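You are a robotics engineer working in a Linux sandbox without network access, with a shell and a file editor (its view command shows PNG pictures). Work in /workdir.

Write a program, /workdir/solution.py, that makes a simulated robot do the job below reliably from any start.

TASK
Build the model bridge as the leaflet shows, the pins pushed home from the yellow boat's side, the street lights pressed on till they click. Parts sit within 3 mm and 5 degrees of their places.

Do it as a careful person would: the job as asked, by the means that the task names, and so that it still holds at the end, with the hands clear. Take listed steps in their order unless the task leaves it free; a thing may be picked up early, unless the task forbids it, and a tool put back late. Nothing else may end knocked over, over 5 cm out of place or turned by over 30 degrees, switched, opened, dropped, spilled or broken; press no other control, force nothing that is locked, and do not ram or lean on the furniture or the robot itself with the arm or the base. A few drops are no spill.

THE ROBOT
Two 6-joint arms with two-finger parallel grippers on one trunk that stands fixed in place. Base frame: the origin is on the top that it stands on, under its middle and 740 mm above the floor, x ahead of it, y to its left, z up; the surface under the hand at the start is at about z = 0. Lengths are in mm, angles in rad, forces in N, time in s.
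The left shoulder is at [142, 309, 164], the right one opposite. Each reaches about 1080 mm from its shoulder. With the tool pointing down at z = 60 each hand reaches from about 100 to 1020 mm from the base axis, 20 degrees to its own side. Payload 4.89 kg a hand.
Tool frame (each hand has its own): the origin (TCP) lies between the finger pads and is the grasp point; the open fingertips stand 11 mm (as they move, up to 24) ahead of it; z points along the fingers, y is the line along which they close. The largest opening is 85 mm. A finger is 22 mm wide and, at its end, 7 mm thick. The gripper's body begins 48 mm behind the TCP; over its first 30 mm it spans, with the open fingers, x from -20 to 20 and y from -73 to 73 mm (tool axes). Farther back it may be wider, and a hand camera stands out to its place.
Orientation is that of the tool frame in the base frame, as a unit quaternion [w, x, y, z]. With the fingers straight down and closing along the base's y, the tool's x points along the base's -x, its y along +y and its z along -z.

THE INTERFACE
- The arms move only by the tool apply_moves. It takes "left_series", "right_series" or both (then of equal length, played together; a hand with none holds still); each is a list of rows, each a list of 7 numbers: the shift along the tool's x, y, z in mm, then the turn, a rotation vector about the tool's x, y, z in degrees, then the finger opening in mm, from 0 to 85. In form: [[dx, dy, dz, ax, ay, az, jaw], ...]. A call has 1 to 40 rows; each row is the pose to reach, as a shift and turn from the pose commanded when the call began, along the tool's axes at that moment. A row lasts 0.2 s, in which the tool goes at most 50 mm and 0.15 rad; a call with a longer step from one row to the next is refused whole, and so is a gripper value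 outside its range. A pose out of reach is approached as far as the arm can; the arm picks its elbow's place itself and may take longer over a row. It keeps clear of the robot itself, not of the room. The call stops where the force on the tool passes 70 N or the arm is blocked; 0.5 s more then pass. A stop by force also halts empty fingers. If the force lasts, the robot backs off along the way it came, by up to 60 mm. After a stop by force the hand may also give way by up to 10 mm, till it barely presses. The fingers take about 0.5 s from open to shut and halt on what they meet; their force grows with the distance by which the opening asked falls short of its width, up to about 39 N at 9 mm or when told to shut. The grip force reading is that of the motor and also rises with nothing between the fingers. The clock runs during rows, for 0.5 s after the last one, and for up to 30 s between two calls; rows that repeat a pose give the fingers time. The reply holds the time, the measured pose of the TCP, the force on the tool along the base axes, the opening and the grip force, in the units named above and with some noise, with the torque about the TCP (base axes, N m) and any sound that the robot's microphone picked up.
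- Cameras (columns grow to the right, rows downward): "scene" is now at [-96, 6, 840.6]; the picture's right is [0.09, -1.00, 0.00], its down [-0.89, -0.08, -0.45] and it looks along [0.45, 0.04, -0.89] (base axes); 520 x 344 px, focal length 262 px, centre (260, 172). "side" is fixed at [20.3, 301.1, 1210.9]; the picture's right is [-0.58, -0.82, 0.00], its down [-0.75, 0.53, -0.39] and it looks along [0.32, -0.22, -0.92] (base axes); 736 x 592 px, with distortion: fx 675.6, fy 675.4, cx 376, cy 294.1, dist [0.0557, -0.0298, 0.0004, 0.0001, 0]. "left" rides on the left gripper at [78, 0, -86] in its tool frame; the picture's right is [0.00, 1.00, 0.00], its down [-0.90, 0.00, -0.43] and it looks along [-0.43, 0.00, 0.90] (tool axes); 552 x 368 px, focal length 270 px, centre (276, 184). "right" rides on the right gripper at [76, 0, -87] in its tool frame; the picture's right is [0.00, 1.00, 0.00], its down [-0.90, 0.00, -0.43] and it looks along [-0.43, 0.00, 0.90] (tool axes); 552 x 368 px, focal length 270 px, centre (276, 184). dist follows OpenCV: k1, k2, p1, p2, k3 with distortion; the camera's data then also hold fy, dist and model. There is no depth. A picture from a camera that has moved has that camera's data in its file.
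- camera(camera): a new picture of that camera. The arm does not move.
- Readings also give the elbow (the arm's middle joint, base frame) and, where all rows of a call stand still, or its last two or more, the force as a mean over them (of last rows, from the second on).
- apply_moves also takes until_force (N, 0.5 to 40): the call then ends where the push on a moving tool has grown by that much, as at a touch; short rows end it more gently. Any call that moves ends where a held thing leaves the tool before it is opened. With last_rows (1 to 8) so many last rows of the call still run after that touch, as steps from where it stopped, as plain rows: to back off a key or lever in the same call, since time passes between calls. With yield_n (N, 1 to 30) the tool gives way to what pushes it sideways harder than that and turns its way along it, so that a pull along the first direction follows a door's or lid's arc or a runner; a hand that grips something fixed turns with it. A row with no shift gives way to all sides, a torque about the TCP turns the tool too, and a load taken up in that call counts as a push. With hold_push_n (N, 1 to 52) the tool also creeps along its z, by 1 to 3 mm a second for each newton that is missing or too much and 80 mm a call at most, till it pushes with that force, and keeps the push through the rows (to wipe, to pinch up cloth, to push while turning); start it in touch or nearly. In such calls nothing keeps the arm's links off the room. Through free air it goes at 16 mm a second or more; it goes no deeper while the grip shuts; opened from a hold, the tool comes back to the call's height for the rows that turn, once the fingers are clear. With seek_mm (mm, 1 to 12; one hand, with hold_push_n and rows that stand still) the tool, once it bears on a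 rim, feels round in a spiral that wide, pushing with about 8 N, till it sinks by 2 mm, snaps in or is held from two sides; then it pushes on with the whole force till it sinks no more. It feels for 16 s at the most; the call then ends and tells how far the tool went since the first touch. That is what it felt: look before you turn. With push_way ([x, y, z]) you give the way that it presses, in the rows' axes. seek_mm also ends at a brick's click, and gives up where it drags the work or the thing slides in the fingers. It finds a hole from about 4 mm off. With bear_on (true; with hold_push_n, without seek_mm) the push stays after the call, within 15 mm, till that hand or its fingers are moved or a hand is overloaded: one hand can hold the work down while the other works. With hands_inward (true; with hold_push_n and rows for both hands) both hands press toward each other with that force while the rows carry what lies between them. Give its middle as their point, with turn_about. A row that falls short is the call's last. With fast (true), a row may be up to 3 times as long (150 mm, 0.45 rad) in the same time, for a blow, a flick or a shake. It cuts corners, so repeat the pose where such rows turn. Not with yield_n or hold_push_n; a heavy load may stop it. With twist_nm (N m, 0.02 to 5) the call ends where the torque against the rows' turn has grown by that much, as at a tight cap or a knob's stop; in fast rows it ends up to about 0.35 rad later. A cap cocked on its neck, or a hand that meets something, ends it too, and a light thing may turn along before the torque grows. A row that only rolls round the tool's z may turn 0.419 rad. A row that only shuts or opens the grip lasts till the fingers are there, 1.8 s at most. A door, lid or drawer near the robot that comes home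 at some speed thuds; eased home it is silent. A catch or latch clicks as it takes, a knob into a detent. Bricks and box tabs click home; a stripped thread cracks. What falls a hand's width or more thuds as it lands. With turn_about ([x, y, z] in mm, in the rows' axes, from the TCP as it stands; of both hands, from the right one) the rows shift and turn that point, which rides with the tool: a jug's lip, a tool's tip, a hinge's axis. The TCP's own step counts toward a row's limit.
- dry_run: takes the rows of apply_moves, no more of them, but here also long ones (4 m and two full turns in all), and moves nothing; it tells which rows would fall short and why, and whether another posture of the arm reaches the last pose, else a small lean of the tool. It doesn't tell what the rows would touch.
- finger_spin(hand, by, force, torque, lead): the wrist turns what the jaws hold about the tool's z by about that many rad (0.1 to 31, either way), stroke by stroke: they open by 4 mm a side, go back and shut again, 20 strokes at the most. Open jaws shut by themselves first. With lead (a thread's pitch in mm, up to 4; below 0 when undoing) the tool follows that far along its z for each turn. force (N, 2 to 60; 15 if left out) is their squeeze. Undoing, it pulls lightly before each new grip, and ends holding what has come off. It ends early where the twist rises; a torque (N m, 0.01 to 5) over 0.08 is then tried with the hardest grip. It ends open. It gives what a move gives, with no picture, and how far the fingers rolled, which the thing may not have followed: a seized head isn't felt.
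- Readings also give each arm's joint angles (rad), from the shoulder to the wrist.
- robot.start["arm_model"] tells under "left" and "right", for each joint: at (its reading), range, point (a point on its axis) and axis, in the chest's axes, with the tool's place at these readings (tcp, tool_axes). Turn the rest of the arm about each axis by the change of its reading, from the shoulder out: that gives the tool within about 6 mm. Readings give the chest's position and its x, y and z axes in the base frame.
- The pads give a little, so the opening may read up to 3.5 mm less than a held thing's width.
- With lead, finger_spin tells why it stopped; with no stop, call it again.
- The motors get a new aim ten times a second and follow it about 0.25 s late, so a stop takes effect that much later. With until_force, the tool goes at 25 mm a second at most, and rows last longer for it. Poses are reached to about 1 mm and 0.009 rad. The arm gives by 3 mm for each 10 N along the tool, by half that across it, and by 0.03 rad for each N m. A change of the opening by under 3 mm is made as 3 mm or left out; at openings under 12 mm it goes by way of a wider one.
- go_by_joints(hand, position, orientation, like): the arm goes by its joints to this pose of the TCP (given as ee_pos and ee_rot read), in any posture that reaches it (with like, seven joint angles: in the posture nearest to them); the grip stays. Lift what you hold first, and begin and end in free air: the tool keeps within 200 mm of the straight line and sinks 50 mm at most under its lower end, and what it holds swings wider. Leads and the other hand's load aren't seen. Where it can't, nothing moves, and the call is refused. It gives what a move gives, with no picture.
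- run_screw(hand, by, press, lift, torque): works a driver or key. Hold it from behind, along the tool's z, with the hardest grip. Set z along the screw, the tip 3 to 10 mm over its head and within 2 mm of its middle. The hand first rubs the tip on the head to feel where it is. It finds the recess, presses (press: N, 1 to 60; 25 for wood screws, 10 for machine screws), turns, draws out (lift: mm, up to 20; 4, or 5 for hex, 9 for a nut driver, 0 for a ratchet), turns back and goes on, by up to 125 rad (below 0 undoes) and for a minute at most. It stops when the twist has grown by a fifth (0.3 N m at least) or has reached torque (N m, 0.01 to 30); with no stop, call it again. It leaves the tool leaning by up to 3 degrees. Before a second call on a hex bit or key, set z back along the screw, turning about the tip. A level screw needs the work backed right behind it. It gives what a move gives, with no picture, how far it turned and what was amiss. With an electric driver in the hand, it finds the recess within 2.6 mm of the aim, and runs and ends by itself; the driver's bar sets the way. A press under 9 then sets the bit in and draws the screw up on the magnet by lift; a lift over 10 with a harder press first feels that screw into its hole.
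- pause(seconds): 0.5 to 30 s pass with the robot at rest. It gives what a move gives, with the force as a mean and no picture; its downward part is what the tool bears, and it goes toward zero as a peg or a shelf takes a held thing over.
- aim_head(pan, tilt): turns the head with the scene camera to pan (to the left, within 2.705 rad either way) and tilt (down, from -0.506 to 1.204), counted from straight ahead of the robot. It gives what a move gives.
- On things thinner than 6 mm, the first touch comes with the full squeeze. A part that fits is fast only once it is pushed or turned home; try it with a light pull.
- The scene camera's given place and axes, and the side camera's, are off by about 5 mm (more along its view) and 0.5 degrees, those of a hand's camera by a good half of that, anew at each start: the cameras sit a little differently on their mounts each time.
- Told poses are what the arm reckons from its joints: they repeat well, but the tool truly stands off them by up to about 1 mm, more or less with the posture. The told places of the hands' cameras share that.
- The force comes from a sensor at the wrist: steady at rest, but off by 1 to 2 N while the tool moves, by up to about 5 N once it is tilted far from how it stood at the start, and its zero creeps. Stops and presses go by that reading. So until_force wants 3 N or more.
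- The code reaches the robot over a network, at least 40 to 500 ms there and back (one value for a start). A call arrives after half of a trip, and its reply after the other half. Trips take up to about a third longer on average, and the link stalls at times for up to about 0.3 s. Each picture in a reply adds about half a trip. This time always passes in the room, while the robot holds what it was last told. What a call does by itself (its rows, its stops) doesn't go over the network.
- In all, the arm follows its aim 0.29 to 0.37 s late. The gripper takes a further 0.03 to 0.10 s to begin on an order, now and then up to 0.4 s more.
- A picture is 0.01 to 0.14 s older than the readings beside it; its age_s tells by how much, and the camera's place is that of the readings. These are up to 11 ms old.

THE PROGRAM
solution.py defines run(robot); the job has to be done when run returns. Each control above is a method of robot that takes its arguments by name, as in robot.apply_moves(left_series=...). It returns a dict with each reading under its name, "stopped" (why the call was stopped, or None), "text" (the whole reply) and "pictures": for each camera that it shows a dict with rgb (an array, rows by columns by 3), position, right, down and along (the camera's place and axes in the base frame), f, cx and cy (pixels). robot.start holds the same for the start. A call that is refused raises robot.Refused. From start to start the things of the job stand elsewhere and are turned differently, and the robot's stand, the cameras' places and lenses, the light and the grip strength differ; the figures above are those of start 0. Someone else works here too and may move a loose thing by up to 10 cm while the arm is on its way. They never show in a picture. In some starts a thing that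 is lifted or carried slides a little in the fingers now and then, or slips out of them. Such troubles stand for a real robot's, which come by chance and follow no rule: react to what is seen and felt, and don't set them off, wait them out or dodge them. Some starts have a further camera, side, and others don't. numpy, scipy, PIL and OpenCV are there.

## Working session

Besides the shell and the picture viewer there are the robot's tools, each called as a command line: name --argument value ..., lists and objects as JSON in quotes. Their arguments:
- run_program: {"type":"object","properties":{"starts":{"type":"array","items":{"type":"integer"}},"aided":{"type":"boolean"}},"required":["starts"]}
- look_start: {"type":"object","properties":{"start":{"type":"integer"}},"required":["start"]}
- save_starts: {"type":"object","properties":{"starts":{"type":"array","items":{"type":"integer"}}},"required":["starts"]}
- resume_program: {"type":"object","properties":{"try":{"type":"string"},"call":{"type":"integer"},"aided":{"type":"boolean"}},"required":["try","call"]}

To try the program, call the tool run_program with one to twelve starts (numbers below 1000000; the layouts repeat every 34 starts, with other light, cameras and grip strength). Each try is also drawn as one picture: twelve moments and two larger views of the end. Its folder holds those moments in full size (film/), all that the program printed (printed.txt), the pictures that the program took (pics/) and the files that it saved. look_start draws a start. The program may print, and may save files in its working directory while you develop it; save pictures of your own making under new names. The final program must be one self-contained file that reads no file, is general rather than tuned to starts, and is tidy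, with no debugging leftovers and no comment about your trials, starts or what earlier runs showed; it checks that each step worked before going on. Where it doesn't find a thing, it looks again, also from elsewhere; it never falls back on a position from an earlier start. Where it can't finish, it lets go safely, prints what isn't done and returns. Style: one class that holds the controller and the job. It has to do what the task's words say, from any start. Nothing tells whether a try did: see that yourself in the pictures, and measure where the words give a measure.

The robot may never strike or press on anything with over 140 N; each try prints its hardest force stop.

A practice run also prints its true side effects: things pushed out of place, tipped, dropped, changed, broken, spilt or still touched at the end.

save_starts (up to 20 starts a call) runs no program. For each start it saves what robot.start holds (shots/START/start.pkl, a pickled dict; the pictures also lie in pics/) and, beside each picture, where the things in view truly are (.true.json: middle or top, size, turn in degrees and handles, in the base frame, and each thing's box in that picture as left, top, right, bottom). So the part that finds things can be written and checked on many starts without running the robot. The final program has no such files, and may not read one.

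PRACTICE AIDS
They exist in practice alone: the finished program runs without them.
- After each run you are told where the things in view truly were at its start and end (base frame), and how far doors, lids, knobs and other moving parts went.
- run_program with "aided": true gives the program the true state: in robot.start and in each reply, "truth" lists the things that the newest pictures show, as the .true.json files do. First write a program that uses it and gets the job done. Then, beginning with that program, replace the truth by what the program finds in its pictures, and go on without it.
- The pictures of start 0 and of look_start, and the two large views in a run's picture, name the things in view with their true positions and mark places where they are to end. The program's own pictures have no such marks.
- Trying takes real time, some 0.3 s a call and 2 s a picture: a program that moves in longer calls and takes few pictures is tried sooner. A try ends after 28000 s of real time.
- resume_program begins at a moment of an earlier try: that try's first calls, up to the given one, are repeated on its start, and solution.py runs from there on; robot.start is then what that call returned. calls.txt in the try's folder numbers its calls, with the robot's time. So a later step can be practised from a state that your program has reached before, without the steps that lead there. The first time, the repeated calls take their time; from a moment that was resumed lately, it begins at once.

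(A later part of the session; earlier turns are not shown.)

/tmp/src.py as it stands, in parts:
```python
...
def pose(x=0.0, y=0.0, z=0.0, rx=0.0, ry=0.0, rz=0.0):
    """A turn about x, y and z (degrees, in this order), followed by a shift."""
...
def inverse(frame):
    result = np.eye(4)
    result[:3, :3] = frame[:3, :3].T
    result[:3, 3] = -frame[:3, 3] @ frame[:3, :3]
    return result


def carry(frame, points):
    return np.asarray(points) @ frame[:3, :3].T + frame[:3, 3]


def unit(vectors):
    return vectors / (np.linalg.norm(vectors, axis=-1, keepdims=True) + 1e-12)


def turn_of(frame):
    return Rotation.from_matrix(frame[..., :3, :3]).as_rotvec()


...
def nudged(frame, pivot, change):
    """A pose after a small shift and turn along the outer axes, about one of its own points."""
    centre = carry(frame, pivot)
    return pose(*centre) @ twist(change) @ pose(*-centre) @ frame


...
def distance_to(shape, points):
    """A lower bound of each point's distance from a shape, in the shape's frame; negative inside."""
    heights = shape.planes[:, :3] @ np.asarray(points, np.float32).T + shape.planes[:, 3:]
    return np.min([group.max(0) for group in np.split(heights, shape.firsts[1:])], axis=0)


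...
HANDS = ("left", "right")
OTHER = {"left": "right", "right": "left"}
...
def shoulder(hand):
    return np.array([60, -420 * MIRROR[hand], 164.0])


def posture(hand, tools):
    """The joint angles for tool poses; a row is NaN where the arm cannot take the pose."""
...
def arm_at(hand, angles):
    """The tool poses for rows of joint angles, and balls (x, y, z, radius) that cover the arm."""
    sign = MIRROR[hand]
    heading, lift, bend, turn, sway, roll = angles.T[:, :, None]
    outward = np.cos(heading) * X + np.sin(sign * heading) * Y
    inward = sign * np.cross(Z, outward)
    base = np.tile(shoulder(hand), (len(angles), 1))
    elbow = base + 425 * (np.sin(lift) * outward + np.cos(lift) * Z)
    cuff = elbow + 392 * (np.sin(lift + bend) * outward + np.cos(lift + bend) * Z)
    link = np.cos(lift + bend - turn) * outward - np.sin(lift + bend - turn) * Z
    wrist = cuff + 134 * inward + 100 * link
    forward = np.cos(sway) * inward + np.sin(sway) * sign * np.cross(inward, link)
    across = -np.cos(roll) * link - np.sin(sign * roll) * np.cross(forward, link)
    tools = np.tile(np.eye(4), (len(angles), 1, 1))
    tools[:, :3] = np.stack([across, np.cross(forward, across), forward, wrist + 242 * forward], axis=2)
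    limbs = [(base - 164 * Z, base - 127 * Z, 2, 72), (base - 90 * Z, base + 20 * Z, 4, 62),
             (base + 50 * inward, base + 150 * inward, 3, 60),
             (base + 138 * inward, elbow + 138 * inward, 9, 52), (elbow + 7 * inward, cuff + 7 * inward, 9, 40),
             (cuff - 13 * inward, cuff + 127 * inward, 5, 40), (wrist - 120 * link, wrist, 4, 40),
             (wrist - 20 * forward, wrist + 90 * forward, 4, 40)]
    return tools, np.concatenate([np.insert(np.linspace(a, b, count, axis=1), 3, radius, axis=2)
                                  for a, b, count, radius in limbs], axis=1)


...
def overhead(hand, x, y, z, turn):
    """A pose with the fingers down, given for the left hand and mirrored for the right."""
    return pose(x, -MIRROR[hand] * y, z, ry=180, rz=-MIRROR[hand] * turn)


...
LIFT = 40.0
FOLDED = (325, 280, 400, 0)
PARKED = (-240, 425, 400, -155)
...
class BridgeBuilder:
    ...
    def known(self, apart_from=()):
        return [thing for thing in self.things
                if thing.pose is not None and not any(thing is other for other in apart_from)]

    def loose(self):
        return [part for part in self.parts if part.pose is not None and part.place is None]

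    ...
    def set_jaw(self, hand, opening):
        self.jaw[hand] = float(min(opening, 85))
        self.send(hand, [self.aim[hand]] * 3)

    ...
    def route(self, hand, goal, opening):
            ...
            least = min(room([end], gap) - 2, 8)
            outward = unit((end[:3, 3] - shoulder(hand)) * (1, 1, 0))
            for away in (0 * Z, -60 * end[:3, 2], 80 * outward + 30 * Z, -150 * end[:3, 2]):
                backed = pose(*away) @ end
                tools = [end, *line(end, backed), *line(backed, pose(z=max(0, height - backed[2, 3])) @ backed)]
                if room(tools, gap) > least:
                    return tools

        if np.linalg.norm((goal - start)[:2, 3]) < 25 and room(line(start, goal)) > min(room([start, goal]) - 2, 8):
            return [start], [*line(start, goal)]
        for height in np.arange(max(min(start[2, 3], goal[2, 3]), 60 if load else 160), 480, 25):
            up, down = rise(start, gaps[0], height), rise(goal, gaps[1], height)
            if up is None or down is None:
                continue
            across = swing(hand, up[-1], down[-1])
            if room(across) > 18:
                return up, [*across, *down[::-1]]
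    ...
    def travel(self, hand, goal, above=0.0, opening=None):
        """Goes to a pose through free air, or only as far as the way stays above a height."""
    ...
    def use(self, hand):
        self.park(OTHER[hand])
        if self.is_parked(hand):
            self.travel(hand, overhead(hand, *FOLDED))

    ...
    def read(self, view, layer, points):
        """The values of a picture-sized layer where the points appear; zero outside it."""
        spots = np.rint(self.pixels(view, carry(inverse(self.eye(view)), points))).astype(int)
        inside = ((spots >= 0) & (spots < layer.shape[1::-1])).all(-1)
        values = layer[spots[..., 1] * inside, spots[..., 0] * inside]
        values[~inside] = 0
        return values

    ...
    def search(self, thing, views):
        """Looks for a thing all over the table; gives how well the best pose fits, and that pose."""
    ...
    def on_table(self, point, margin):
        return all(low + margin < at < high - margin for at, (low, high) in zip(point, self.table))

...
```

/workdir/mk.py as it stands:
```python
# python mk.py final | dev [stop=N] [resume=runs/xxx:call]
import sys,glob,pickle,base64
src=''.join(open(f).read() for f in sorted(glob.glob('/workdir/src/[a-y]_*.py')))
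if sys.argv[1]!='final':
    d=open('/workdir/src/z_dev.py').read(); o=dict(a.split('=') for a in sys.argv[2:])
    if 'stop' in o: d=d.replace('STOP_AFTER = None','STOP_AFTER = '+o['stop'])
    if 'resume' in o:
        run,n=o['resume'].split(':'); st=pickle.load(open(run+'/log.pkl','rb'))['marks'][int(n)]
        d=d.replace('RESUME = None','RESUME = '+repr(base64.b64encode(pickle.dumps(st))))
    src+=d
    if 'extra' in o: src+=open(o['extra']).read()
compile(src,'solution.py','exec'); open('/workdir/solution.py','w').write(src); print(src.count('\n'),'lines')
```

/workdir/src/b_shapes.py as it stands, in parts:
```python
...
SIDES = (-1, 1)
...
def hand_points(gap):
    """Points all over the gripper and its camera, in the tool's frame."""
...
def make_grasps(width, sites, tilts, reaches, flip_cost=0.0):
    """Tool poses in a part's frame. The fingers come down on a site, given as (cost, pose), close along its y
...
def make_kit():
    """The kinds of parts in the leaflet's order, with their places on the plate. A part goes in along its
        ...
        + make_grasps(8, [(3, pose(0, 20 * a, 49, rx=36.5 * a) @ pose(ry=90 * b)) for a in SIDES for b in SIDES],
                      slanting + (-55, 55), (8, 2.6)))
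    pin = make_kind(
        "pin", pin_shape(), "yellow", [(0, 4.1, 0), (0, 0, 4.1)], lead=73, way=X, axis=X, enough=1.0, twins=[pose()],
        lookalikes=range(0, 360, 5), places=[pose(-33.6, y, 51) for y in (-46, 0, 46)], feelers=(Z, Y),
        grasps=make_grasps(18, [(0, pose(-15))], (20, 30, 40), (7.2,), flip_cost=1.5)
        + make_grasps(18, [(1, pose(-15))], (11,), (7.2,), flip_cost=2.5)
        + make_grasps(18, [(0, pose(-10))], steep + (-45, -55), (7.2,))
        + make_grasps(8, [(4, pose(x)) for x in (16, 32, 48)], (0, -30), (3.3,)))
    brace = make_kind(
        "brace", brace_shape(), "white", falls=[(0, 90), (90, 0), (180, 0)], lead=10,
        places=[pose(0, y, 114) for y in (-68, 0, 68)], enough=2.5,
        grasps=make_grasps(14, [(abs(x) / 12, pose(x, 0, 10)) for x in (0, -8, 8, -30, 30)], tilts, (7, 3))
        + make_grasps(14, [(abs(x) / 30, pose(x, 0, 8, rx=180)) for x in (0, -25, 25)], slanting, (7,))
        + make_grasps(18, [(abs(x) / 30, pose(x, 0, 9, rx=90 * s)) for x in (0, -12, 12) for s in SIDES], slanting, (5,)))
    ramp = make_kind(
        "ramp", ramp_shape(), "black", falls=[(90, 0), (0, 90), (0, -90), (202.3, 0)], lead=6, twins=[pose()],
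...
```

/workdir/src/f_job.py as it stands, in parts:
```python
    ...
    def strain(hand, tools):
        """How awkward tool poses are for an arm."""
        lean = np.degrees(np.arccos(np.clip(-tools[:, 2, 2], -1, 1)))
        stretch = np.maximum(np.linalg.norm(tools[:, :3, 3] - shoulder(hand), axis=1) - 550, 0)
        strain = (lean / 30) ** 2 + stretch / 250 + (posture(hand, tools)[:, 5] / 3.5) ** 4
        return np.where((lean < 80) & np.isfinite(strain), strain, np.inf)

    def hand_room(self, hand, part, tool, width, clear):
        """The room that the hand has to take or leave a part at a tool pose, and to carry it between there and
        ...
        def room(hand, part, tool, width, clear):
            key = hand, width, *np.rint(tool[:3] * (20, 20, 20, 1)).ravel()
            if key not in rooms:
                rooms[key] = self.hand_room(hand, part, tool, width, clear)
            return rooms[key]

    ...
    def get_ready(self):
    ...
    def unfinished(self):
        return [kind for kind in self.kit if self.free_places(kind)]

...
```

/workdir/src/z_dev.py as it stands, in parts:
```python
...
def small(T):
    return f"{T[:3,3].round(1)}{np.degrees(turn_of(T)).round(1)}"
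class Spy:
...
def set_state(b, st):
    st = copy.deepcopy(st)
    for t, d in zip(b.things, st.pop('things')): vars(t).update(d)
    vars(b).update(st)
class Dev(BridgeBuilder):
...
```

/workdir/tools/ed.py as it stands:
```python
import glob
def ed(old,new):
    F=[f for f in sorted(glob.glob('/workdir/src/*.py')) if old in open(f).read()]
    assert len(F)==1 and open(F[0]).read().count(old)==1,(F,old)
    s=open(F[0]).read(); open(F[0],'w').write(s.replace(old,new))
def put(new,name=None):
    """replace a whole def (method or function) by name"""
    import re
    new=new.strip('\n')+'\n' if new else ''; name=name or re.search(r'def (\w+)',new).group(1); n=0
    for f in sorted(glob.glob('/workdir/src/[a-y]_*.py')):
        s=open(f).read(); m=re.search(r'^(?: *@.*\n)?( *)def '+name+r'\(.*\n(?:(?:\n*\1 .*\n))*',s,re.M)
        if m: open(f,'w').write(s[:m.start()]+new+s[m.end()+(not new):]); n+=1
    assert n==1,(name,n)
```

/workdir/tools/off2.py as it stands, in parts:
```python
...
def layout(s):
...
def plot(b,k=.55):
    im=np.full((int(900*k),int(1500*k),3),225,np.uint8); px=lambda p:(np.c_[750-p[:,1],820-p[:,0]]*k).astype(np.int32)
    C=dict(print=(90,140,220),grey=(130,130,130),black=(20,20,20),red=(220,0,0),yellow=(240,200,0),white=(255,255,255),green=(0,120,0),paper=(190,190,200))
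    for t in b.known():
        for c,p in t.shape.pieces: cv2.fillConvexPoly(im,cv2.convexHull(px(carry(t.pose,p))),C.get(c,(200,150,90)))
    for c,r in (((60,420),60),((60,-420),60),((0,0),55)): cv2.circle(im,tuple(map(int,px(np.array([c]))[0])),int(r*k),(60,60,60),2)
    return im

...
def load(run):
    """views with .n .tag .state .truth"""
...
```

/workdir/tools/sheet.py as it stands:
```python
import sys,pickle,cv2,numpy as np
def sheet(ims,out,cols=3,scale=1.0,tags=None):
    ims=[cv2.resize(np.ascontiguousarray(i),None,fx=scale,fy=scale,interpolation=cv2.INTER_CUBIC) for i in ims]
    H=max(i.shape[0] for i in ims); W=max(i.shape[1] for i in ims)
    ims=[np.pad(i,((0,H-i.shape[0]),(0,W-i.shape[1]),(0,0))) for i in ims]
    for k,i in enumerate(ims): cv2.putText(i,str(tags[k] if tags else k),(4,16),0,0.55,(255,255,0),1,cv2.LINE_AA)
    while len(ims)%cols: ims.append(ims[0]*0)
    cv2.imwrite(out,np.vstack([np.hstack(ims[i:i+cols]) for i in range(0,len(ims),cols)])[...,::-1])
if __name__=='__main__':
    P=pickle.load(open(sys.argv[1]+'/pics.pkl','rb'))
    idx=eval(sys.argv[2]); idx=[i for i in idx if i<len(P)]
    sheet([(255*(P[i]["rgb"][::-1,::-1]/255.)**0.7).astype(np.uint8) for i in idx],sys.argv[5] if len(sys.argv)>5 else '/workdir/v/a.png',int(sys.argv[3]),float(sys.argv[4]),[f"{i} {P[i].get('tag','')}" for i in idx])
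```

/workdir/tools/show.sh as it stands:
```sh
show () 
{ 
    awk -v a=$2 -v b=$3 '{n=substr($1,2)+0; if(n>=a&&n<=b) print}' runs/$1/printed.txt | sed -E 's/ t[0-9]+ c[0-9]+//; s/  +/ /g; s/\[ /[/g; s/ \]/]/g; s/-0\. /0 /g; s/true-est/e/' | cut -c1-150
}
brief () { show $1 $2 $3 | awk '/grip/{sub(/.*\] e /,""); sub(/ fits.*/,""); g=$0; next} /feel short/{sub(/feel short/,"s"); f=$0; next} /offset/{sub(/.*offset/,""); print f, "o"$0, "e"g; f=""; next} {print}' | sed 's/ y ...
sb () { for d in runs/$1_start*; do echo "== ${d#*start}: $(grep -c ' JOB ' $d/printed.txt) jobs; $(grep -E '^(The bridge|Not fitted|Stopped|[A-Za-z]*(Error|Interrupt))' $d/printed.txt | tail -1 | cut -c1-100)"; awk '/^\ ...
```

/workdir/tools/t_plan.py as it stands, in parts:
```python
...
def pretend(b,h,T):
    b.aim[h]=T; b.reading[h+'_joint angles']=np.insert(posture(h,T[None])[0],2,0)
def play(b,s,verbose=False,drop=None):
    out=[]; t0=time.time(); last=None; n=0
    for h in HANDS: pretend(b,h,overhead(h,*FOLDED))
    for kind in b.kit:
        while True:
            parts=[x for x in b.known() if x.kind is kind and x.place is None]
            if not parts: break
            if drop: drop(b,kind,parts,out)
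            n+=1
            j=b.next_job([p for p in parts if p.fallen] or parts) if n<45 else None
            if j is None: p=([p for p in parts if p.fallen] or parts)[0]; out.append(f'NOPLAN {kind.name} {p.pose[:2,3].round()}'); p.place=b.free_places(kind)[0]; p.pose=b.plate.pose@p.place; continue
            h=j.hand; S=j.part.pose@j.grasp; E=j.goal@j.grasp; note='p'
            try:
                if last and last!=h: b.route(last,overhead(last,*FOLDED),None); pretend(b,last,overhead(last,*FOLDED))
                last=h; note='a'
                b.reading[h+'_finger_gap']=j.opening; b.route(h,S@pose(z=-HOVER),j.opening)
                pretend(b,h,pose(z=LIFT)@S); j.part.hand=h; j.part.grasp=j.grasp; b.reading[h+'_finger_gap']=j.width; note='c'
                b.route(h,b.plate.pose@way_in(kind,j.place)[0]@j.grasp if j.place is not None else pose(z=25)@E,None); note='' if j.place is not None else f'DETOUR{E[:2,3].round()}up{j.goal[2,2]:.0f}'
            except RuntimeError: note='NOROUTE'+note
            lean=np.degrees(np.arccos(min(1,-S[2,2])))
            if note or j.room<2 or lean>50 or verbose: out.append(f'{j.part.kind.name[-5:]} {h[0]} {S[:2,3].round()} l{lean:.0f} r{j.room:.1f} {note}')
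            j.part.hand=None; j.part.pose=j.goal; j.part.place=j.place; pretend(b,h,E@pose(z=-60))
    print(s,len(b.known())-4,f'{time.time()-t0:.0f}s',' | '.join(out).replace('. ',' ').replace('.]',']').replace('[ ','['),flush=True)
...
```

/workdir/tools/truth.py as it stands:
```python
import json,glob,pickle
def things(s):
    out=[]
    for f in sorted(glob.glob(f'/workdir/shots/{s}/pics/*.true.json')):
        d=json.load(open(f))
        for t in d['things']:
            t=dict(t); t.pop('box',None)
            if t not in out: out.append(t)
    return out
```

```bash
cd /workdir && export OMP_NUM_THREADS=1; cat > tools/why.py <<'E'
import sys; A=sys.argv[1:]; sys.argv=sys.argv[:1]
exec(open('tools/t_plan.py').read())
b,V=load('runs/'+A[0]); set_state(b,b.L['marks'][int(A[1])]); b.reading=[r for n,_,_,r in b.L['log'] if n==int(A[1])][0]
print([np.round(b.reading[h+'_joint angles'],1) for h in HANDS])
for p in [x for x in b.loose() if x.kind is b.unfinished()[0]]:
  print(p.kind.name,small(p.pose)); out=[]
  for i,g in enumerate(p.kind.grasps):
    T=p.pose@g.frame
    for h in HANDS:
        s=b.strain(h,T[None])[0]
        if np.isfinite(s): out.append((round(float(b.hand_room(h,p,T,g.width,pose(z=LIFT)@T)[0]),1),round(float(b.room(h,T[None],g.width,apart_from=[p])[0]),1),h[0],i,round(float(s),1)))
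  print(sorted(out)[::-1][:14])
cv2.imwrite('/tmp/o.png',plot(b)[...,::-1])
E
python tools/why.py 019_start15 240; python tools/t_plan.py "[15]"
```

```text
[array([ 2.7, -0.5,  0. ,  1.8,  1.3,  1.6, -0. ]), array([ 1. ,  0.1,  0. ,  2.2,  2.4,  1.9, -2.1])]
pin [ 171.9 -362.3    8.9][  2.35   3.64 -65.55]
[(-inf, -1.4, 'l', 4, 2.3), (-inf, -6.3, 'l', 2, 1.7), (-inf, -7.5, 'l', 30, 1.2), (-inf, -9.4, 'l', 16, 1.7), (-inf, -12.0, 'l', 26, 1.2), (-inf, -16.3, 'l', 0, 1.2), (-inf, -18.8, 'l', 22, 1.1), (-inf, -19.6, 'l', 10, 1.4), (-inf, -22.0, 'l', 12, 1.1), (-inf, -22.5, 'l', 6, 1.0), (-inf, -25.3, 'l', 8, 1.0), (-inf, -57.0, 'r', 20, 3.9), (-inf, -68.7, 'r', 32, 1.3), (-inf, -70.1, 'r', 28, 1.3)]
15 16 10s NOPLAN pin [172 -362]
```

```bash
cd /workdir && export OMP_NUM_THREADS=1; cat tools/plan_all.sh; cat > /tmp/x.py <<'E'

def run(robot):
    b = Dev(Spy(robot)); b.get_ready()
    b.use('left'); p = [x for x in b.loose() if x.kind.name == 'pin'][0]
    T = p.pose @ p.kind.grasps[4].frame
    b.travel('left', T @ pose(z=-130), opening=30)
    for i in (4, 2, 0, 6, 8, 18, 20, 24):
        T = p.pose @ p.kind.grasps[i].frame
        for s in (0, 15, 30):
            G = pose(*s * unit(np.array([-110, -60, 0.]))) @ T; st = inverse(b.aim['left']) @ G
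            r = robot.dry_run(left_series=[[*st[:3, 3], *np.degrees(turn_of(st)), 30]])
            print(i, s, b.room('left', G[None], 30, apart_from=[p]), r['text'][:170].replace('\n', ' '))
E
python mk.py dev resume=runs/019_start15:240 extra=/tmp/x.py
```

```text
cd /workdir; export OMP_NUM_THREADS=1
timeout 500 python tools/t_plan.py 'range(0,34,2)' > /tmp/p0.txt 2>&1 &
timeout 500 python tools/t_plan.py 'range(1,34,2)' > /tmp/p1.txt 2>&1; wait; sort -n /tmp/p0.txt /tmp/p1.txt | cut -c1-260
1841 lines
```

resume_program --try "019_start15" --call 240

```text
start 15: the program ran to its end; ended at 529 s after 33 calls; force stops 0; side effects: none; picture: runs/020_start15/film.png
truly, at the start (base frame, mm): grey pier middle [111.0, 173.0, 24.0], turned -34.0 degrees; grey pier middle [371.0, 509.0, 24.0], turned 97.0 degrees; black road deck middle [472.0, 42.0, 9.0], turned -92.0 degrees; red truss middle [510.0, 344.0, 52.0], turned -96.0 degrees; red truss middle [463.0, 349.0, 52.0], turned -96.0 degrees; yellow-headed pin middle [530.0, -356.0, 7.0], turned 76.0 degrees; yellow-headed pin middle [183.0, -386.0, 7.0], turned -156.0 degrees; yellow-headed pin middle [581.0, -466.0, 7.0], turned 176.0 degrees; white cross brace middle [653.0, -290.0, 9.0], turned -38.0 degrees; white cross brace middle [162.0, -57.0, 9.0], turned -6.0 degrees; white cross brace middle [411.0, -299.0, 9.0], turned -53.0 degrees; black ramp middle [451.0, -146.0, 22.0], turned -90.0 degrees; black ramp middle [539.0, -141.0, 22.0], turned -87.0 degrees; green street light middle [354.0, 357.0, 44.0], turned 61.0 degrees; green street light middle [278.0, 399.0, 44.0], turned 114.0 degrees; green street light middle [290.0, -420.0, 44.0], turned 125.0 degrees
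truly, at the end (base frame, mm): grey pier middle [315.0, 110.0, 40.0], turned 90.0 degrees; grey pier middle [316.0, -80.0, 40.0], turned 90.0 degrees; black road deck middle [316.0, 15.0, 51.0], turned -90.0 degrees; red truss middle [287.0, 15.0, 80.0], turned 90.0 degrees; red truss middle [345.0, 15.0, 80.0], turned 90.0 degrees; yellow-headed pin middle [309.0, 15.0, 51.0], turned -90.0 degrees; yellow-headed pin middle [183.0, -386.0, 7.0], turned -156.0 degrees; yellow-headed pin middle [309.0, -32.0, 51.0], turned -90.0 degrees; white cross brace middle [653.0, -290.0, 9.0], turned -38.0 degrees; white cross brace middle [162.0, -57.0, 9.0], turned -6.0 degrees; white cross brace middle [411.0, -299.0, 9.0], turned -53.0 degrees; black ramp middle [451.0, -146.0, 22.0], turned -90.0 degrees; black ramp middle [539.0, -141.0, 22.0], turned -87.0 degrees; green street light middle [354.0, 357.0, 44.0], turned 61.0 degrees; green street light middle [278.0, 399.0, 44.0], turned 114.0 degrees; green street light middle [290.0, -420.0, 44.0], turned 125.0 degrees
 mm and 0.14 rad; no clear posture reaches the last pose from here; it does wi
6 15 [-29.3] left hand would fall short: row 1 (row 1: the arm would meet the robot's body; short by 65.0 mm and 0.227 rad; no clear posture reaches the last pose from here)
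6 30 [-42.7] left hand would fall short: row 1 (row 1: the arm would meet the robot's body; short by 79.0 mm and 0.279 rad; no clear posture reaches the last pose from here)
8 0 [-22.6] left hand would fall short: row 1 (row 1: the arm would meet the robot's body; short by 49.0 mm and 0.227 rad; no clear posture reaches the last pose from here; it does w
8 15 [-36.4] left hand would fall short: row 1 (row 1: the arm would meet the robot's body; short by 73.0 mm and 0.349 rad; no clear posture reaches the last pose from here)
8 30 [-49.5] left hand would fall short: row 1 (row 1: the arm would meet the robot's body; short by 85.0 mm and 0.401 rad; no clear posture reaches the last pose from here)
18 0 [-inf] left hand would fall short: row 1 (row 1: the arm would meet the other arm; short by 90.0 mm and 0.838 rad; no clear posture reaches the last pose from here)
18 15 [-inf] left hand would fall short: row 1 (row 1: the arm would meet the other arm; short by 96.0 mm and 0.89 rad; no clear posture reaches the last pose from here)
18 30 [-inf] left hand would fall short: row 1 (row 1: the arm would meet the other arm; short by 101.0 mm and 0.925 rad; no clear posture reaches the last pose from here)
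20 0 [-inf] left hand would fall short: row 1 (row 1: the arm would meet the other arm; short by 97.0 mm and 0.995 rad; no clear posture reaches the last pose from here)
20 15 [-inf] left hand would fall short: row 1 (row 1: the arm would meet the other arm; short by 103.0 mm and 1.03 rad; no clear posture reaches the last pose from here)
20 30 [-inf] left hand would fall short: row 1 (row 1: the arm would meet the other arm; short by 108.0 mm and 1.065 rad; no clear posture reaches the last pose from here)
24 0 [-inf] left hand would fall short: row 1 (row 1: the arm would meet the other arm; short by 98.0 mm and 0.698 rad; no clear posture reaches the last pose from here)
24 15 [-inf] left hand would fall short: row 1 (row 1: the arm would meet the robot's body; short by 105.0 mm and 0.733 rad; no clear posture reaches the last pose from here)
24 30 [-inf] left hand would fall short: row 1 (row 1: the arm would meet the other arm; short by 110.0 mm and 0.768 rad; no clear posture reaches the last pose from here)
```

```bash
cd /workdir && cut -c1-150 runs/020_start15/printed.txt | sort -t'[' -k2 -n -r | head -30
```

```text
24 30 [-inf] left hand would fall short: row 1 (row 1: the arm would meet the other arm; short by 110.0 mm and 0.768 rad; no clear posture reaches the
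24 15 [-inf] left hand would fall short: row 1 (row 1: the arm would meet the robot's body; short by 105.0 mm and 0.733 rad; no clear posture reaches 
24 0 [-inf] left hand would fall short: row 1 (row 1: the arm would meet the other arm; short by 98.0 mm and 0.698 rad; no clear posture reaches the l
20 30 [-inf] left hand would fall short: row 1 (row 1: the arm would meet the other arm; short by 108.0 mm and 1.065 rad; no clear posture reaches the
20 15 [-inf] left hand would fall short: row 1 (row 1: the arm would meet the other arm; short by 103.0 mm and 1.03 rad; no clear posture reaches the 
20 0 [-inf] left hand would fall short: row 1 (row 1: the arm would meet the other arm; short by 97.0 mm and 0.995 rad; no clear posture reaches the l
18 30 [-inf] left hand would fall short: row 1 (row 1: the arm would meet the other arm; short by 101.0 mm and 0.925 rad; no clear posture reaches the
18 15 [-inf] left hand would fall short: row 1 (row 1: the arm would meet the other arm; short by 96.0 mm and 0.89 rad; no clear posture reaches the l
18 0 [-inf] left hand would fall short: row 1 (row 1: the arm would meet the other arm; short by 90.0 mm and 0.838 rad; no clear posture reaches the l
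4 0 [-5.1] left hand would fall short: row 1 (row 1: the arm would meet the robot's body; short by 30.0 mm and 0.0 rad; no clear posture reaches the l
2 0 [-9.2] left hand would fall short: row 1 (row 1: the arm would meet the robot's body; short by 32.0 mm and 0.035 rad; no clear posture reaches the
0 0 [-12.7] left hand would fall short: row 1 (row 1: the arm would meet the robot's body; short by 34.0 mm and 0.087 rad; no clear posture reaches th
6 0 [-15.3] left hand would fall short: row 1 (row 1: the arm would meet the robot's body; short by 36.0 mm and 0.14 rad; no clear posture reaches the
4 15 [-17.6] left hand would fall short: row 1 (row 1: the arm would meet the robot's body; short by 57.0 mm and 0.0 rad; no clear posture reaches the
2 15 [-22.2] left hand would fall short: row 1 (row 1: the arm would meet the robot's body; short by 60.0 mm and 0.07 rad; no clear posture reaches th
8 0 [-22.6] left hand would fall short: row 1 (row 1: the arm would meet the robot's body; short by 49.0 mm and 0.227 rad; no clear posture reaches th
0 15 [-26.2] left hand would fall short: row 1 (row 1: the arm would meet the robot's body; short by 64.0 mm and 0.175 rad; no clear posture reaches t
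6 15 [-29.3] left hand would fall short: row 1 (row 1: the arm would meet the robot's body; short by 65.0 mm and 0.227 rad; no clear posture reaches t
4 30 [-30.7] left hand would fall short: row 1 (row 1: the arm would meet the robot's body; short by 70.0 mm and 0.0 rad; no clear posture reaches the
2 30 [-34.6] left hand would fall short: row 1 (row 1: the arm would meet the robot's body; short by 73.0 mm and 0.087 rad; no clear posture reaches t
8 15 [-36.4] left hand would fall short: row 1 (row 1: the arm would meet the robot's body; short by 73.0 mm and 0.349 rad; no clear posture reaches t
0 30 [-39.1] left hand would fall short: row 1 (row 1: the arm would meet the robot's body; short by 76.0 mm and 0.192 rad; no clear posture reaches t
6 30 [-42.7] left hand would fall short: row 1 (row 1: the arm would meet the robot's body; short by 79.0 mm and 0.279 rad; no clear posture reaches t
8 30 [-49.5] left hand would fall short: row 1 (row 1: the arm would meet the robot's body; short by 85.0 mm and 0.401 rad; no clear posture reaches t
```

```bash
cd /workdir && export OMP_NUM_THREADS=1; cat > /tmp/x.py <<'E'

def run(robot):
    import re
    b = Dev(Spy(robot)); b.get_ready()
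    b.use('left'); p = [x for x in b.loose() if x.kind.name == 'pin'][0]
    for g in (27, 0):
      for name, R in (('wide', pose(ry=180, rz=90)), ('thin', pose(ry=180, rz=180)), ('thin30', pose(ry=30) @ pose(ry=180, rz=180)), ('thin55', pose(ry=55) @ pose(ry=180))):
        F = pose(60, -420, 0, rz=70); S = F @ pose(200, 0, 45) @ R; G = F @ pose(60, 0, 20) @ R
        try: b.travel('left', S, opening=27); b.set_jaw('left', g)
        except RuntimeError as e: print(name, e); continue
        st = inverse(b.aim['left']) @ G
        t = robot.dry_run(left_series=[[*st[:3, 3], *np.degrees(turn_of(st)), g]])['text']
        d = float(re.search(r'short by ([\d.]+)', t).group(1)); E = pose(*d * unit((S - G)[:3, 3])) @ G
        print(g, name, (inverse(F) @ E)[:3, 3], b.room('left', E[None], g, apart_from=b.things), t[42:110])
    print(' ' * 2500)
E
python mk.py dev resume=runs/019_start15:240 extra=/tmp/x.py
```

```text
1844 lines
```

resume_program --try "019_start15" --call 240

```text
start 15: the program ran to its end; ended at 587 s after 35 calls; force stops 0; side effects: none; picture: runs/021_start15/film.png
truly, at the start (base frame, mm): grey pier middle [111.0, 173.0, 24.0], turned -34.0 degrees; grey pier middle [371.0, 509.0, 24.0], turned 97.0 degrees; black road deck middle [472.0, 42.0, 9.0], turned -92.0 degrees; red truss middle [510.0, 344.0, 52.0], turned -96.0 degrees; red truss middle [463.0, 349.0, 52.0], turned -96.0 degrees; yellow-headed pin middle [530.0, -356.0, 7.0], turned 76.0 degrees; yellow-headed pin middle [183.0, -386.0, 7.0], turned -156.0 degrees; yellow-headed pin middle [581.0, -466.0, 7.0], turned 176.0 degrees; white cross brace middle [653.0, -290.0, 9.0], turned -38.0 degrees; white cross brace middle [162.0, -57.0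, 9.0], turned -6.0 degrees; white cross brace middle [411.0, -299.0, 9.0], turned -53.0 degrees; black ramp middle [451.0, -146.0, 22.0], turned -90.0 degrees; black ramp middle [539.0, -141.0, 22.0], turned -87.0 degrees; green street light middle [354.0, 357.0, 44.0], turned 61.0 degrees; green street light middle [278.0, 399.0, 44.0], turned 114.0 degrees; green street light middle [290.0, -420.0, 44.0], turned 125.0 degrees
truly, at the end (base frame, mm): grey pier middle [315.0, 110.0, 40.0], turned 90.0 degrees; grey pier middle [316.0, -80.0, 40.0], turned 90.0 degrees; black road deck middle [316.0, 14.0, 51.0], turned -90.0 degrees; red truss middle [287.0, 14.0, 80.0], turned 90.0 degrees; red truss middle [345.0, 14.0, 80.0], turned 90.0 degrees; yellow-headed pin middle [309.0, 14.0, 51.0], turned -90.0 degrees; yellow-headed pin middle [183.0, -386.0, 7.0], turned -156.0 degrees; yellow-headed pin middle [309.0, -32.0, 51.0], turned -90.0 degrees; white cross brace middle [653.0, -290.0, 9.0], turned -38.0 degrees; white cross brace middle [162.0, -57.0, 9.0], turned -6.0 degrees; white cross brace middle [411.0, -299.0, 9.0], turned -53.0 degrees; black ramp middle [451.0, -146.0, 22.0], turned -90.0 degrees; black ramp middle [539.0, -141.0, 22.0], turned -87.0 degrees; green street light middle [354.0, 357.0, 44.0], turned 61.0 degrees; green street light middle [278.0, 399.0, 44.0], turned 114.0 degrees; green street light middle [290.0, -420.0, 44.0], turned 125.0 degrees
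```

```bash
cd /workdir && cut -c1-150 runs/021_start15/printed.txt; bash tools/plan_all.sh | grep -E "NO"
```

```text
27 wide [153.5  -0.   36.7] [3.] the arm would meet the robot's body; short by 95.0 mm and 0.0 rad; n
27 thin [131.9   0.   32.8] [-13.] the arm would meet the other arm; short by 73.0 mm and 0.0 rad; no c
27 thin30 [112.2   0.   29.3] [-0.8] the arm would meet the robot's body; short by 53.0 mm and 0.0 rad; n
   ! 16 ['the left forearm leant on something, up to 54 N', 'hardest press of base, trunk or arm so far: 43 N', 'stops so far: 1', 'stopped in row 16 
thin55 the left arm did not get where it was sent
   ! 17 ['hardest press of base, trunk or arm so far: 43 N', 'stops so far: 1']
   ! 18 ['hardest press of base, trunk or arm so far: 43 N', 'stops so far: 1']
   ! 19 ['hardest press of base, trunk or arm so far: 43 N', 'stops so far: 1']
   ! 20 ['hardest press of base, trunk or arm so far: 43 N', 'stops so far: 1']
0 wide [145.6   0.   35.3] [-4.8] the arm would meet the robot's body; short by 87.0 mm and 0.0 rad; n
   ! 21 ['hardest press of base, trunk or arm so far: 43 N', 'stops so far: 1']
   ! 22 ['hardest press of base, trunk or arm so far: 43 N', 'stops so far: 1']
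   ! 23 ['hardest press of base, trunk or arm so far: 43 N', 'stops so far: 1']
0 thin [131.9   0.   32.8] [-12.9] the arm would meet the other arm; short by 73.0 mm and 0.0 rad; no c
   ! 24 ['hardest press of base, trunk or arm so far: 43 N', 'stops so far: 1']
   ! 25 ['hardest press of base, trunk or arm so far: 43 N', 'stops so far: 1']
   ! 26 ['hardest press of base, trunk or arm so far: 43 N', 'stops so far: 1']
0 thin30 [112.2   0.   29.3] [4.8] the arm would meet the robot's body; short by 53.0 mm and 0.0 rad; n
   ! 27 ['hardest press of base, trunk or arm so far: 43 N', 'stops so far: 1']
   ! 28 ['hardest press of base, trunk or arm so far: 43 N', 'stops so far: 1']
   ! 29 ['the left forearm leant on something, up to 47 N', 'hardest press of base, trunk or arm so far: 43 N', 'stops so far: 2', 'stopped in row 10 
thin55 the left arm did not get where it was sent
                                                                                                                                                      
15 16 10s NOPLAN pin [172 -362]
```

```bash
cd /workdir && export OMP_NUM_THREADS=1; grep "! 16" runs/021_start15/printed.txt | cut -c100-400; ls runs/021_start15 runs/021_start15/film | tr '\n' ' '; cat > /tmp/t.py <<'E'
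exec(open('tools/t_plan.py').read())
b,V=load('runs/019_start15'); set_state(b,b.L['marks'][240])
F = pose(60, -420, 0, rz=70); S = F @ pose(200, 0, 45) @ pose(ry=55) @ pose(ry=180)
a=posture('left',S[None]); print(a, b.table); B=arm_at('left',a)[1][0]; print(B[[9,17,18,22,26,27,31,32,35,39]].round())
E
python /tmp/t.py; python -c "
import cv2; im=cv2.imread('runs/021_start15/film.png'); print(im.shape); cv2.imwrite('/tmp/o.png',cv2.resize(im,None,fx=.6,fy=.6,interpolation=cv2.INTER_AREA))"
```

```text
 far: 43 N', 'stops so far: 1', 'stopped in row 16 (left hand): the arm was blocked (forearm on something outside); the commanded pose is now the measured one']
runs/021_start15: calls.txt film film.png printed.txt solution.py  runs/021_start15/film: 00_491s.png 01_491s.png 02_518s.png 03_518s.png 04_518s.png 05_545s.png 06_545s.png 07_575s.png 08_575s.png 09_575s.png 10_587s.png 11_587s.png [[1.01 0.69 2.14 3.55 0.87 2.5 ]] [(np.float64(-48.0), np.float64(784.0)), (np.float64(-580.0), np.float64(612.0))]
[[ -57.  346.  164.   52.]
 [  88.  117.  491.   52.]
 [ 199.  187.  491.   40.]
 [ 231.  136.  305.   40.]
 [ 263.   86.  118.   40.]
 [ 280.   96.  118.   40.]
 [ 162.   22.  118.   40.]
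 [ 148.   31.  105.   40.]
 [ 196.  -46.  184.   40.]
 [ 171. -115.  132.   40.]]
(1000, 1280, 3)
```

View /tmp/o.png

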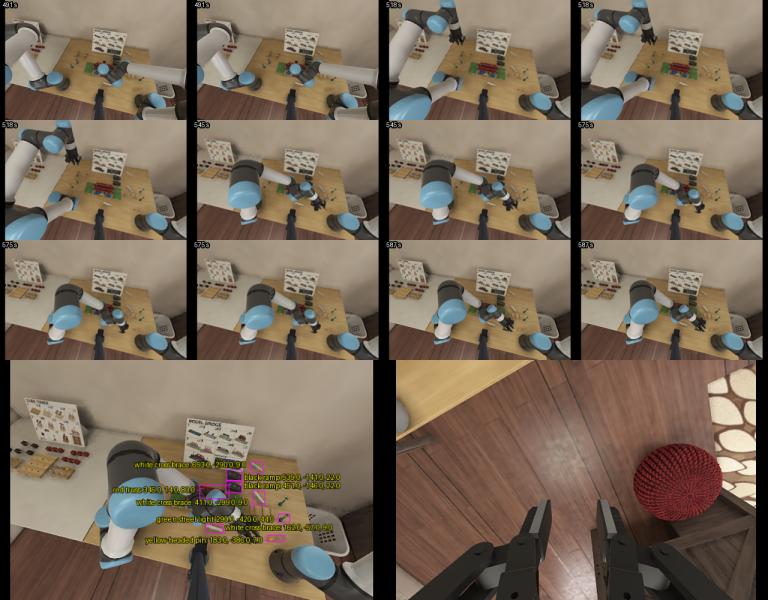

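```bash
cd /workdir && export OMP_NUM_THREADS=1; cat > /tmp/e.py <<'E'
exec(open('tools/ed.py').read())
ed('''base - 127 * Z, 2, 72), (base - 90 * Z, base + 20 * Z, 4, 62)''','''base - 127 * Z, 2, 78), (base - 90 * Z, base + 20 * Z, 4, 62)''')
ed('''        + make_grasps(8, [(4, pose(x)) for x in (16, 32, 48)]''','''        + make_grasps(18, [(3, pose(-12, rx=15 * side)) for side in SIDES], (0, -30, 30, -50, 50), (3.6,))
        + make_grasps(8, [(4, pose(x)) for x in (16, 32, 48)]''')
ed('''        if np.linalg.norm((goal - start)[:2, 3]) < 25 and''','''        if room([goal], gaps[1]) < -8:
            raise RuntimeError(f"there is no room for the {hand} arm")
        if np.linalg.norm((goal - start)[:2, 3]) < 25 and''')
E
python /tmp/e.py; python tools/why.py 019_start15 240; python - <<'E'
exec(open('/workdir/tools/off2.py').read())
k=make_kit()[3]
for i,g in enumerate(k.grasps):
    if g.cost==3 and i%2==0: print(i,[carry(k.upright@g.frame,hand_points(o))[:,2].min().round(1) for o in (18,27,34)])
E
```

```text
[array([ 2.7, -0.5,  0. ,  1.8,  1.3,  1.6, -0. ]), array([ 1. ,  0.1,  0. ,  2.2,  2.4,  1.9, -2.1])]
pin [ 171.9 -362.3    8.9][  2.35   3.64 -65.55]
[(6.1, 7.7, 'r', 31, 2.5), (3.7, 7.3, 'r', 30, 2.6), (1.3, 5.6, 'l', 26, 1.9), (-inf, -0.9, 'l', 22, 1.2), (-inf, -7.4, 'l', 4, 2.3), (-inf, -11.6, 'l', 2, 1.7), (-inf, -12.4, 'l', 40, 3.4), (-inf, -12.6, 'l', 31, 3.9), (-inf, -12.6, 'l', 30, 3.4), (-inf, -13.5, 'l', 50, 1.2), (-inf, -13.6, 'l', 16, 1.7), (-inf, -16.3, 'l', 0, 1.2), (-inf, -18.0, 'l', 46, 1.2), (-inf, -20.0, 'l', 42, 1.1)]
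22 [np.float64(1.4), np.float64(0.7), np.float64(0.3)]
24 [np.float64(1.4), np.float64(0.6), np.float64(0.2)]
26 [np.float64(3.0), np.float64(2.2), np.float64(1.8)]
28 [np.float64(1.3), np.float64(0.4), np.float64(-0.2)]
30 [np.float64(3.1), np.float64(2.3), np.float64(1.7)]
32 [np.float64(1.4), np.float64(0.7), np.float64(0.3)]
34 [np.float64(1.4), np.float64(0.6), np.float64(0.2)]
36 [np.float64(3.0), np.float64(2.2), np.float64(1.8)]
38 [np.float64(1.3), np.float64(0.4), np.float64(-0.2)]
40 [np.float64(3.1), np.float64(2.3), np.float64(1.7)]
```

```bash
cd /workdir && export OMP_NUM_THREADS=1; sed -i 's/(0, -30, 30, -50, 50), (3.6,))/(0, -30, 30, -50, 50), (4.2, 2.8))/' src/b_shapes.py
sed -i "s/^            h=j.hand; S=j.part.pose@j.grasp/            if j.pull is not None: out.append(f'DRAG {j.part.kind.name} {j.part.pose[:2,3].round()}'); j.part.pose=pose(*j.pull)@j.part.pose; continue\n            h=j.hand; S=j.part.pose@j.grasp/" tools/t_plan.py
cat > tools/t_moved.py <<'E'
import sys; A=sys.argv[1:]; sys.argv=sys.argv[:1]
exec(open('tools/t_plan.py').read())
def moved(seed):
    R=np.random.default_rng(seed); b=layout(seed%34)
    for i in R.permutation(len(b.loose()))[:5]:
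        p=b.loose()[i]
        if p.kind.name=='truss' or p.pose[2,3]>10: continue
        for _ in range(200):
            T=pose(*carry(pose(rz=R.uniform(0,360)),R.uniform(40,100)*X))@nudged(p.pose,p.shape.middle,[0,0,0,0,0,R.normal(0,.3)])
            pts=carry(T,np.vstack([p.shape.skin[:,:3],p.shape.corners]))
            if b.on_table(T[:3,3],50) and all(distance_to(t.shape,carry(inverse(t.pose),pts)).min()>10 for t in b.known([p])) and min(np.linalg.norm(pts[:,:2]-c[:2],axis=1).min() for c in (shoulder('left'),shoulder('right'),0*Z))>90: p.pose=T; break
    return b
if A:
  for s in eval(A[0]): play(moved(s),s)
E
bash tools/plan_all.sh | grep -E "NO|DRAG|^15 "
```

```text
0 16 9s pier r [172 295] l0 r12.0 NOROUTEa | brace l [135 -220] l0 r10.0 NOROUTEa
2 16 8s pin l [ 77 -245] l7 r2.1 NOROUTEa
6 16 10s pier r [115 259] l0 r12.0 NOROUTEa
8 16 15s brace l [182 -235] l0 r10.0 NOROUTEa | ramp r [618 -154] l45 r7.1 DETOUR[588 -195]up1
9 16 8s brace l [163 -199] l0 r10.0 NOROUTEa
11 16 10s pin l [267 -280] l20 r3.4 NOROUTEa
12 16 9s pin l [174 -252] l16 r3.4 NOROUTEa
15 16 17s pin r [163 -327] l48 r7.4 DETOUR[525 -413]up1
17 16 53s pin r [222 -569] l26 r10.3 DETOUR[610 -538]up1 | pin l [234 -356] l15 r2.0 NOROUTEa
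18 16 9s pin l [262 -248] l20 r3.4 NOROUTEa
20 16 8s pier r [178 267] l0 r12.0 NOROUTEa
21 16 11s pier r [165 321] l15 r12.0 NOROUTEa | pin l [140 -231] l16 r3.4 NOROUTEa
22 16 18s pier r [85 272] l15 r12.0 NOROUTEa | pin r [ 65 -274] l34 r7.9 DETOUR[490 -309]up1
25 16 15s brace l [148 -238] l0 r10.0 NOROUTEa | light l [184 453] l55 r1.1 
27 16 11s pin l [188 -273] l7 r3.2 NOROUTEa
28 16 17s pier r [159 305] l0 r12.0 NOROUTEa | pin l [140 -148] l16 r3.4 NOROUTEa | pin l [178 -260] l4 r7.9 DETOUR[459 117]up1
30 16 9s pier r [220 364] l0 r12.6 NOROUTEa | pin l [122 -260] l7 r3.2 NOROUTEa
32 16 11s pier r [145 296] l15 r16.0 NOROUTEa | pin l [ 74 -137] l16 r3.2 NOROUTEa
33 16 11s pier r [174 254] l0 r7.9 NOROUTEa | pin l [106 -210] l7 r3.2 NOROUTEa
```

```bash
cd /workdir && export OMP_NUM_THREADS=1; (timeout 560 python tools/t_moved.py "range(0,140,2)" > /tmp/a.txt 2>&1 & timeout 560 python tools/t_moved.py "range(1,140,2)" > /tmp/b.txt 2>&1; wait); cat /tmp/a.txt /tmp/b.txt | wc -l; cat /tmp/a.txt /tmp/b.txt | grep -E "NO|DRAG|Error" | awk -F'|' '{split($1,a," "); s=a[1]" "a[3]; for(i=1;i<=NF;i++) if($i~/NO|DRAG|Error/) s=s"|"$i; print s}' | cut -c1-200
```

```text
79
0 10s|0 16 10s pier r [171 329] l15 r7.0 NOROUTEa | brace l [135 -220] l0 r10.0 NOROUTEa
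2 9s|2 16 9s pin l [ 13 -214] l7 r2.1 NOROUTEa
6 19s|6 16 19s pier r [115 259] l0 r12.0 NOROUTEa 
8 15s|8 16 15s brace l [182 -235] l0 r10.0 NOROUTEa 
12 15s|12 16 15s pin l [110 -245] l16 r3.4 NOROUTEa 
16 16s|16 16 16s pin l [ 67 -235] l7 r3.2 NOROUTEa 
18 9s|18 16 9s pin l [262 -248] l20 r3.4 NOROUTEa
20 8s|20 16 8s pier r [178 267] l0 r12.0 NOROUTEa
22 10s|22 16 10s pier r [85 272] l15 r12.0 NOROUTEa | pin l [143 -247] l7 r3.2 NOROUTEa
28 9s|28 16 9s pier r [159 305] l0 r12.0 NOROUTEa | pin l [140 -148] l16 r3.4 NOROUTEa | pin l [134 -264] l7 r3.2 NOROUTEa
30 8s|30 16 8s pier r [220 364] l0 r12.6 NOROUTEa | pin l [ 82 -241] l7 r3.2 NOROUTEa
32 9s|32 16 9s pier r [145 296] l15 r16.0 NOROUTEa | pin l [ 74 -137] l16 r3.2 NOROUTEa
34 19s|34 16 19s pier r [100 263] l0 r12.0 NOROUTEa | brace l [135 -220] l0 r10.0 NOROUTEa
36 20s|36 16 20s pin l [ 77 -245] l7 r2.1 NOROUTEa 
40 10s|40 16 10s pier r [115 259] l0 r12.0 NOROUTEa
46 9s|46 16 9s pin l [152 -186] l16 r3.4 NOROUTEa
52 9s|52 16 9s pin l [262 -248] l20 r3.4 NOROUTEa
54 8s|54 16 8s pier r [178 267] l0 r12.0 NOROUTEa
56 9s|56 16 9s pier r [85 272] l15 r12.0 NOROUTEa
62 37s|62 16 37s pier r [112 259] l0 r12.0 NOROUTEa | pin l [140 -148] l16 r3.4 NOROUTEa 
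64 9s|64 16 9s pin l [194 -279] l7 r3.2 NOROUTEa
66 10s|66 16 10s pier r [145 296] l15 r16.0 NOROUTEa | pin l [ 93 -202] l7 r3.2 NOROUTEa
68 10s|68 16 10s pier r [172 295] l0 r12.0 NOROUTEa | brace l [135 -220] l0 r10.0 NOROUTEa
70 11s|70 16 11s pin l [ 77 -245] l7 r2.1 NOROUTEa
74 12s|74 16 12s pier r [51 279] l15 r9.1 NOROUTEa
76 16s|76 16 16s brace l [182 -235] l0 r10.0 NOROUTEa 
80 10s|80 16 10s pin l [174 -252] l16 r3.4 NOROUTEa
86 10s|86 16 10s pin l [262 -248] l20 r3.4 NOROUTEa
88 10s|88 16 10s pier r [138 233] l0 r12.0 NOROUTEa
5 16s|5 16 16s pin l [164 -262] l7 r3.2 NOROUTEa 
9 22s|9 16 22s brace l [163 -199] l0 r10.0 NOROUTEa | DRAG brace [704 -263]
11 10s|11 16 10s pin l [259 -280] l40 r6.5 NOROUTEa
17 54s| pin l [234 -356] l15 r2.0 NOROUTEa
21 10s|21 16 10s pier r [165 321] l15 r12.0 NOROUTEa
25 11s|25 16 11s pier r [79 233] l0 r12.0 NOROUTEa | brace l [148 -238] l0 r10.0 NOROUTEa
27 11s|27 16 11s pin l [188 -273] l7 r3.2 NOROUTEa
33 10s|33 16 10s pin l [106 -210] l7 r3.2 NOROUTEa
35 16s|35 16 16s DRAG ramp [423 -12]
37 19s|37 16 19s NOPLAN brace [668 -136]
43 33s|43 16 33s brace l [163 -199] l0 r10.0 NOROUTEa 
45 10s|45 16 10s pin l [267 -280] l20 r3.4 NOROUTEa | brace l [124 -202] l0 r10.0 NOROUTEa
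47 19s|47 16 19s pier r [176 287] l0 r8.9 NOROUTEa 
51 59s| pin l [234 -356] l15 r2.0 NOROUTEa
55 9s|55 16 9s pier r [165 321] l15 r12.0 NOROUTEa | pin l [ 84 -220] l7 r3.2 NOROUTEa
59 16s|59 16 16s brace l [148 -238] l0 r10.0 NOROUTEa 
61 13s|61 16 13s pin l [188 -273] l7 r3.2 NOROUTEa
63 12s|63 16 12s pier r [248 354] l15 r11.6 NOROUTEa
67 11s|67 16 11s pier r [174 254] l0 r7.9 NOROUTEa
```

```bash
cd /workdir && export OMP_NUM_THREADS=1; python - <<'E'
s=open('tools/t_plan.py').read()
s=s.replace("                last=h; note='a'\n","                if last!=h: pretend(b,h,overhead(h,*FOLDED))\n                last=h; note='a'; pretend(b,OTHER[h],overhead(OTHER[h],*PARKED))\n")
open('tools/t_plan.py','w').write(s)
E
cat >> tools/show.sh <<'E'
bad () { cat "$@" | grep -E "NO|DRAG|Error" | awk -F'|' '{split($1,a," "); s=a[1]" "a[3]; for(i=1;i<=NF;i++) if($i~/NO|DRAG|Error/) s=s"|"$i; print s}' | cut -c1-160 | head -15; }
E
source tools/show.sh; bash tools/plan_all.sh > /tmp/c.txt; bad /tmp/c.txt; grep -o "[a-z]* . \[[-0-9 ]*\] l[0-9]* r1\.[0-9]" /tmp/c.txt | tr '\n' ';'
```

```text
brace r [448 -157] l15 r1.7;light l [184 453] l55 r1.1;
```

```bash
cd /workdir && export OMP_NUM_THREADS=1; source tools/show.sh; (timeout 560 python tools/t_moved.py "range(100,240,2)" > /tmp/a.txt 2>&1 & timeout 560 python tools/t_moved.py "range(101,240,2)" > /tmp/b.txt 2>&1; wait); cat /tmp/a.txt /tmp/b.txt | wc -l; bad /tmp/a.txt /tmp/b.txt
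```

```text
80
```

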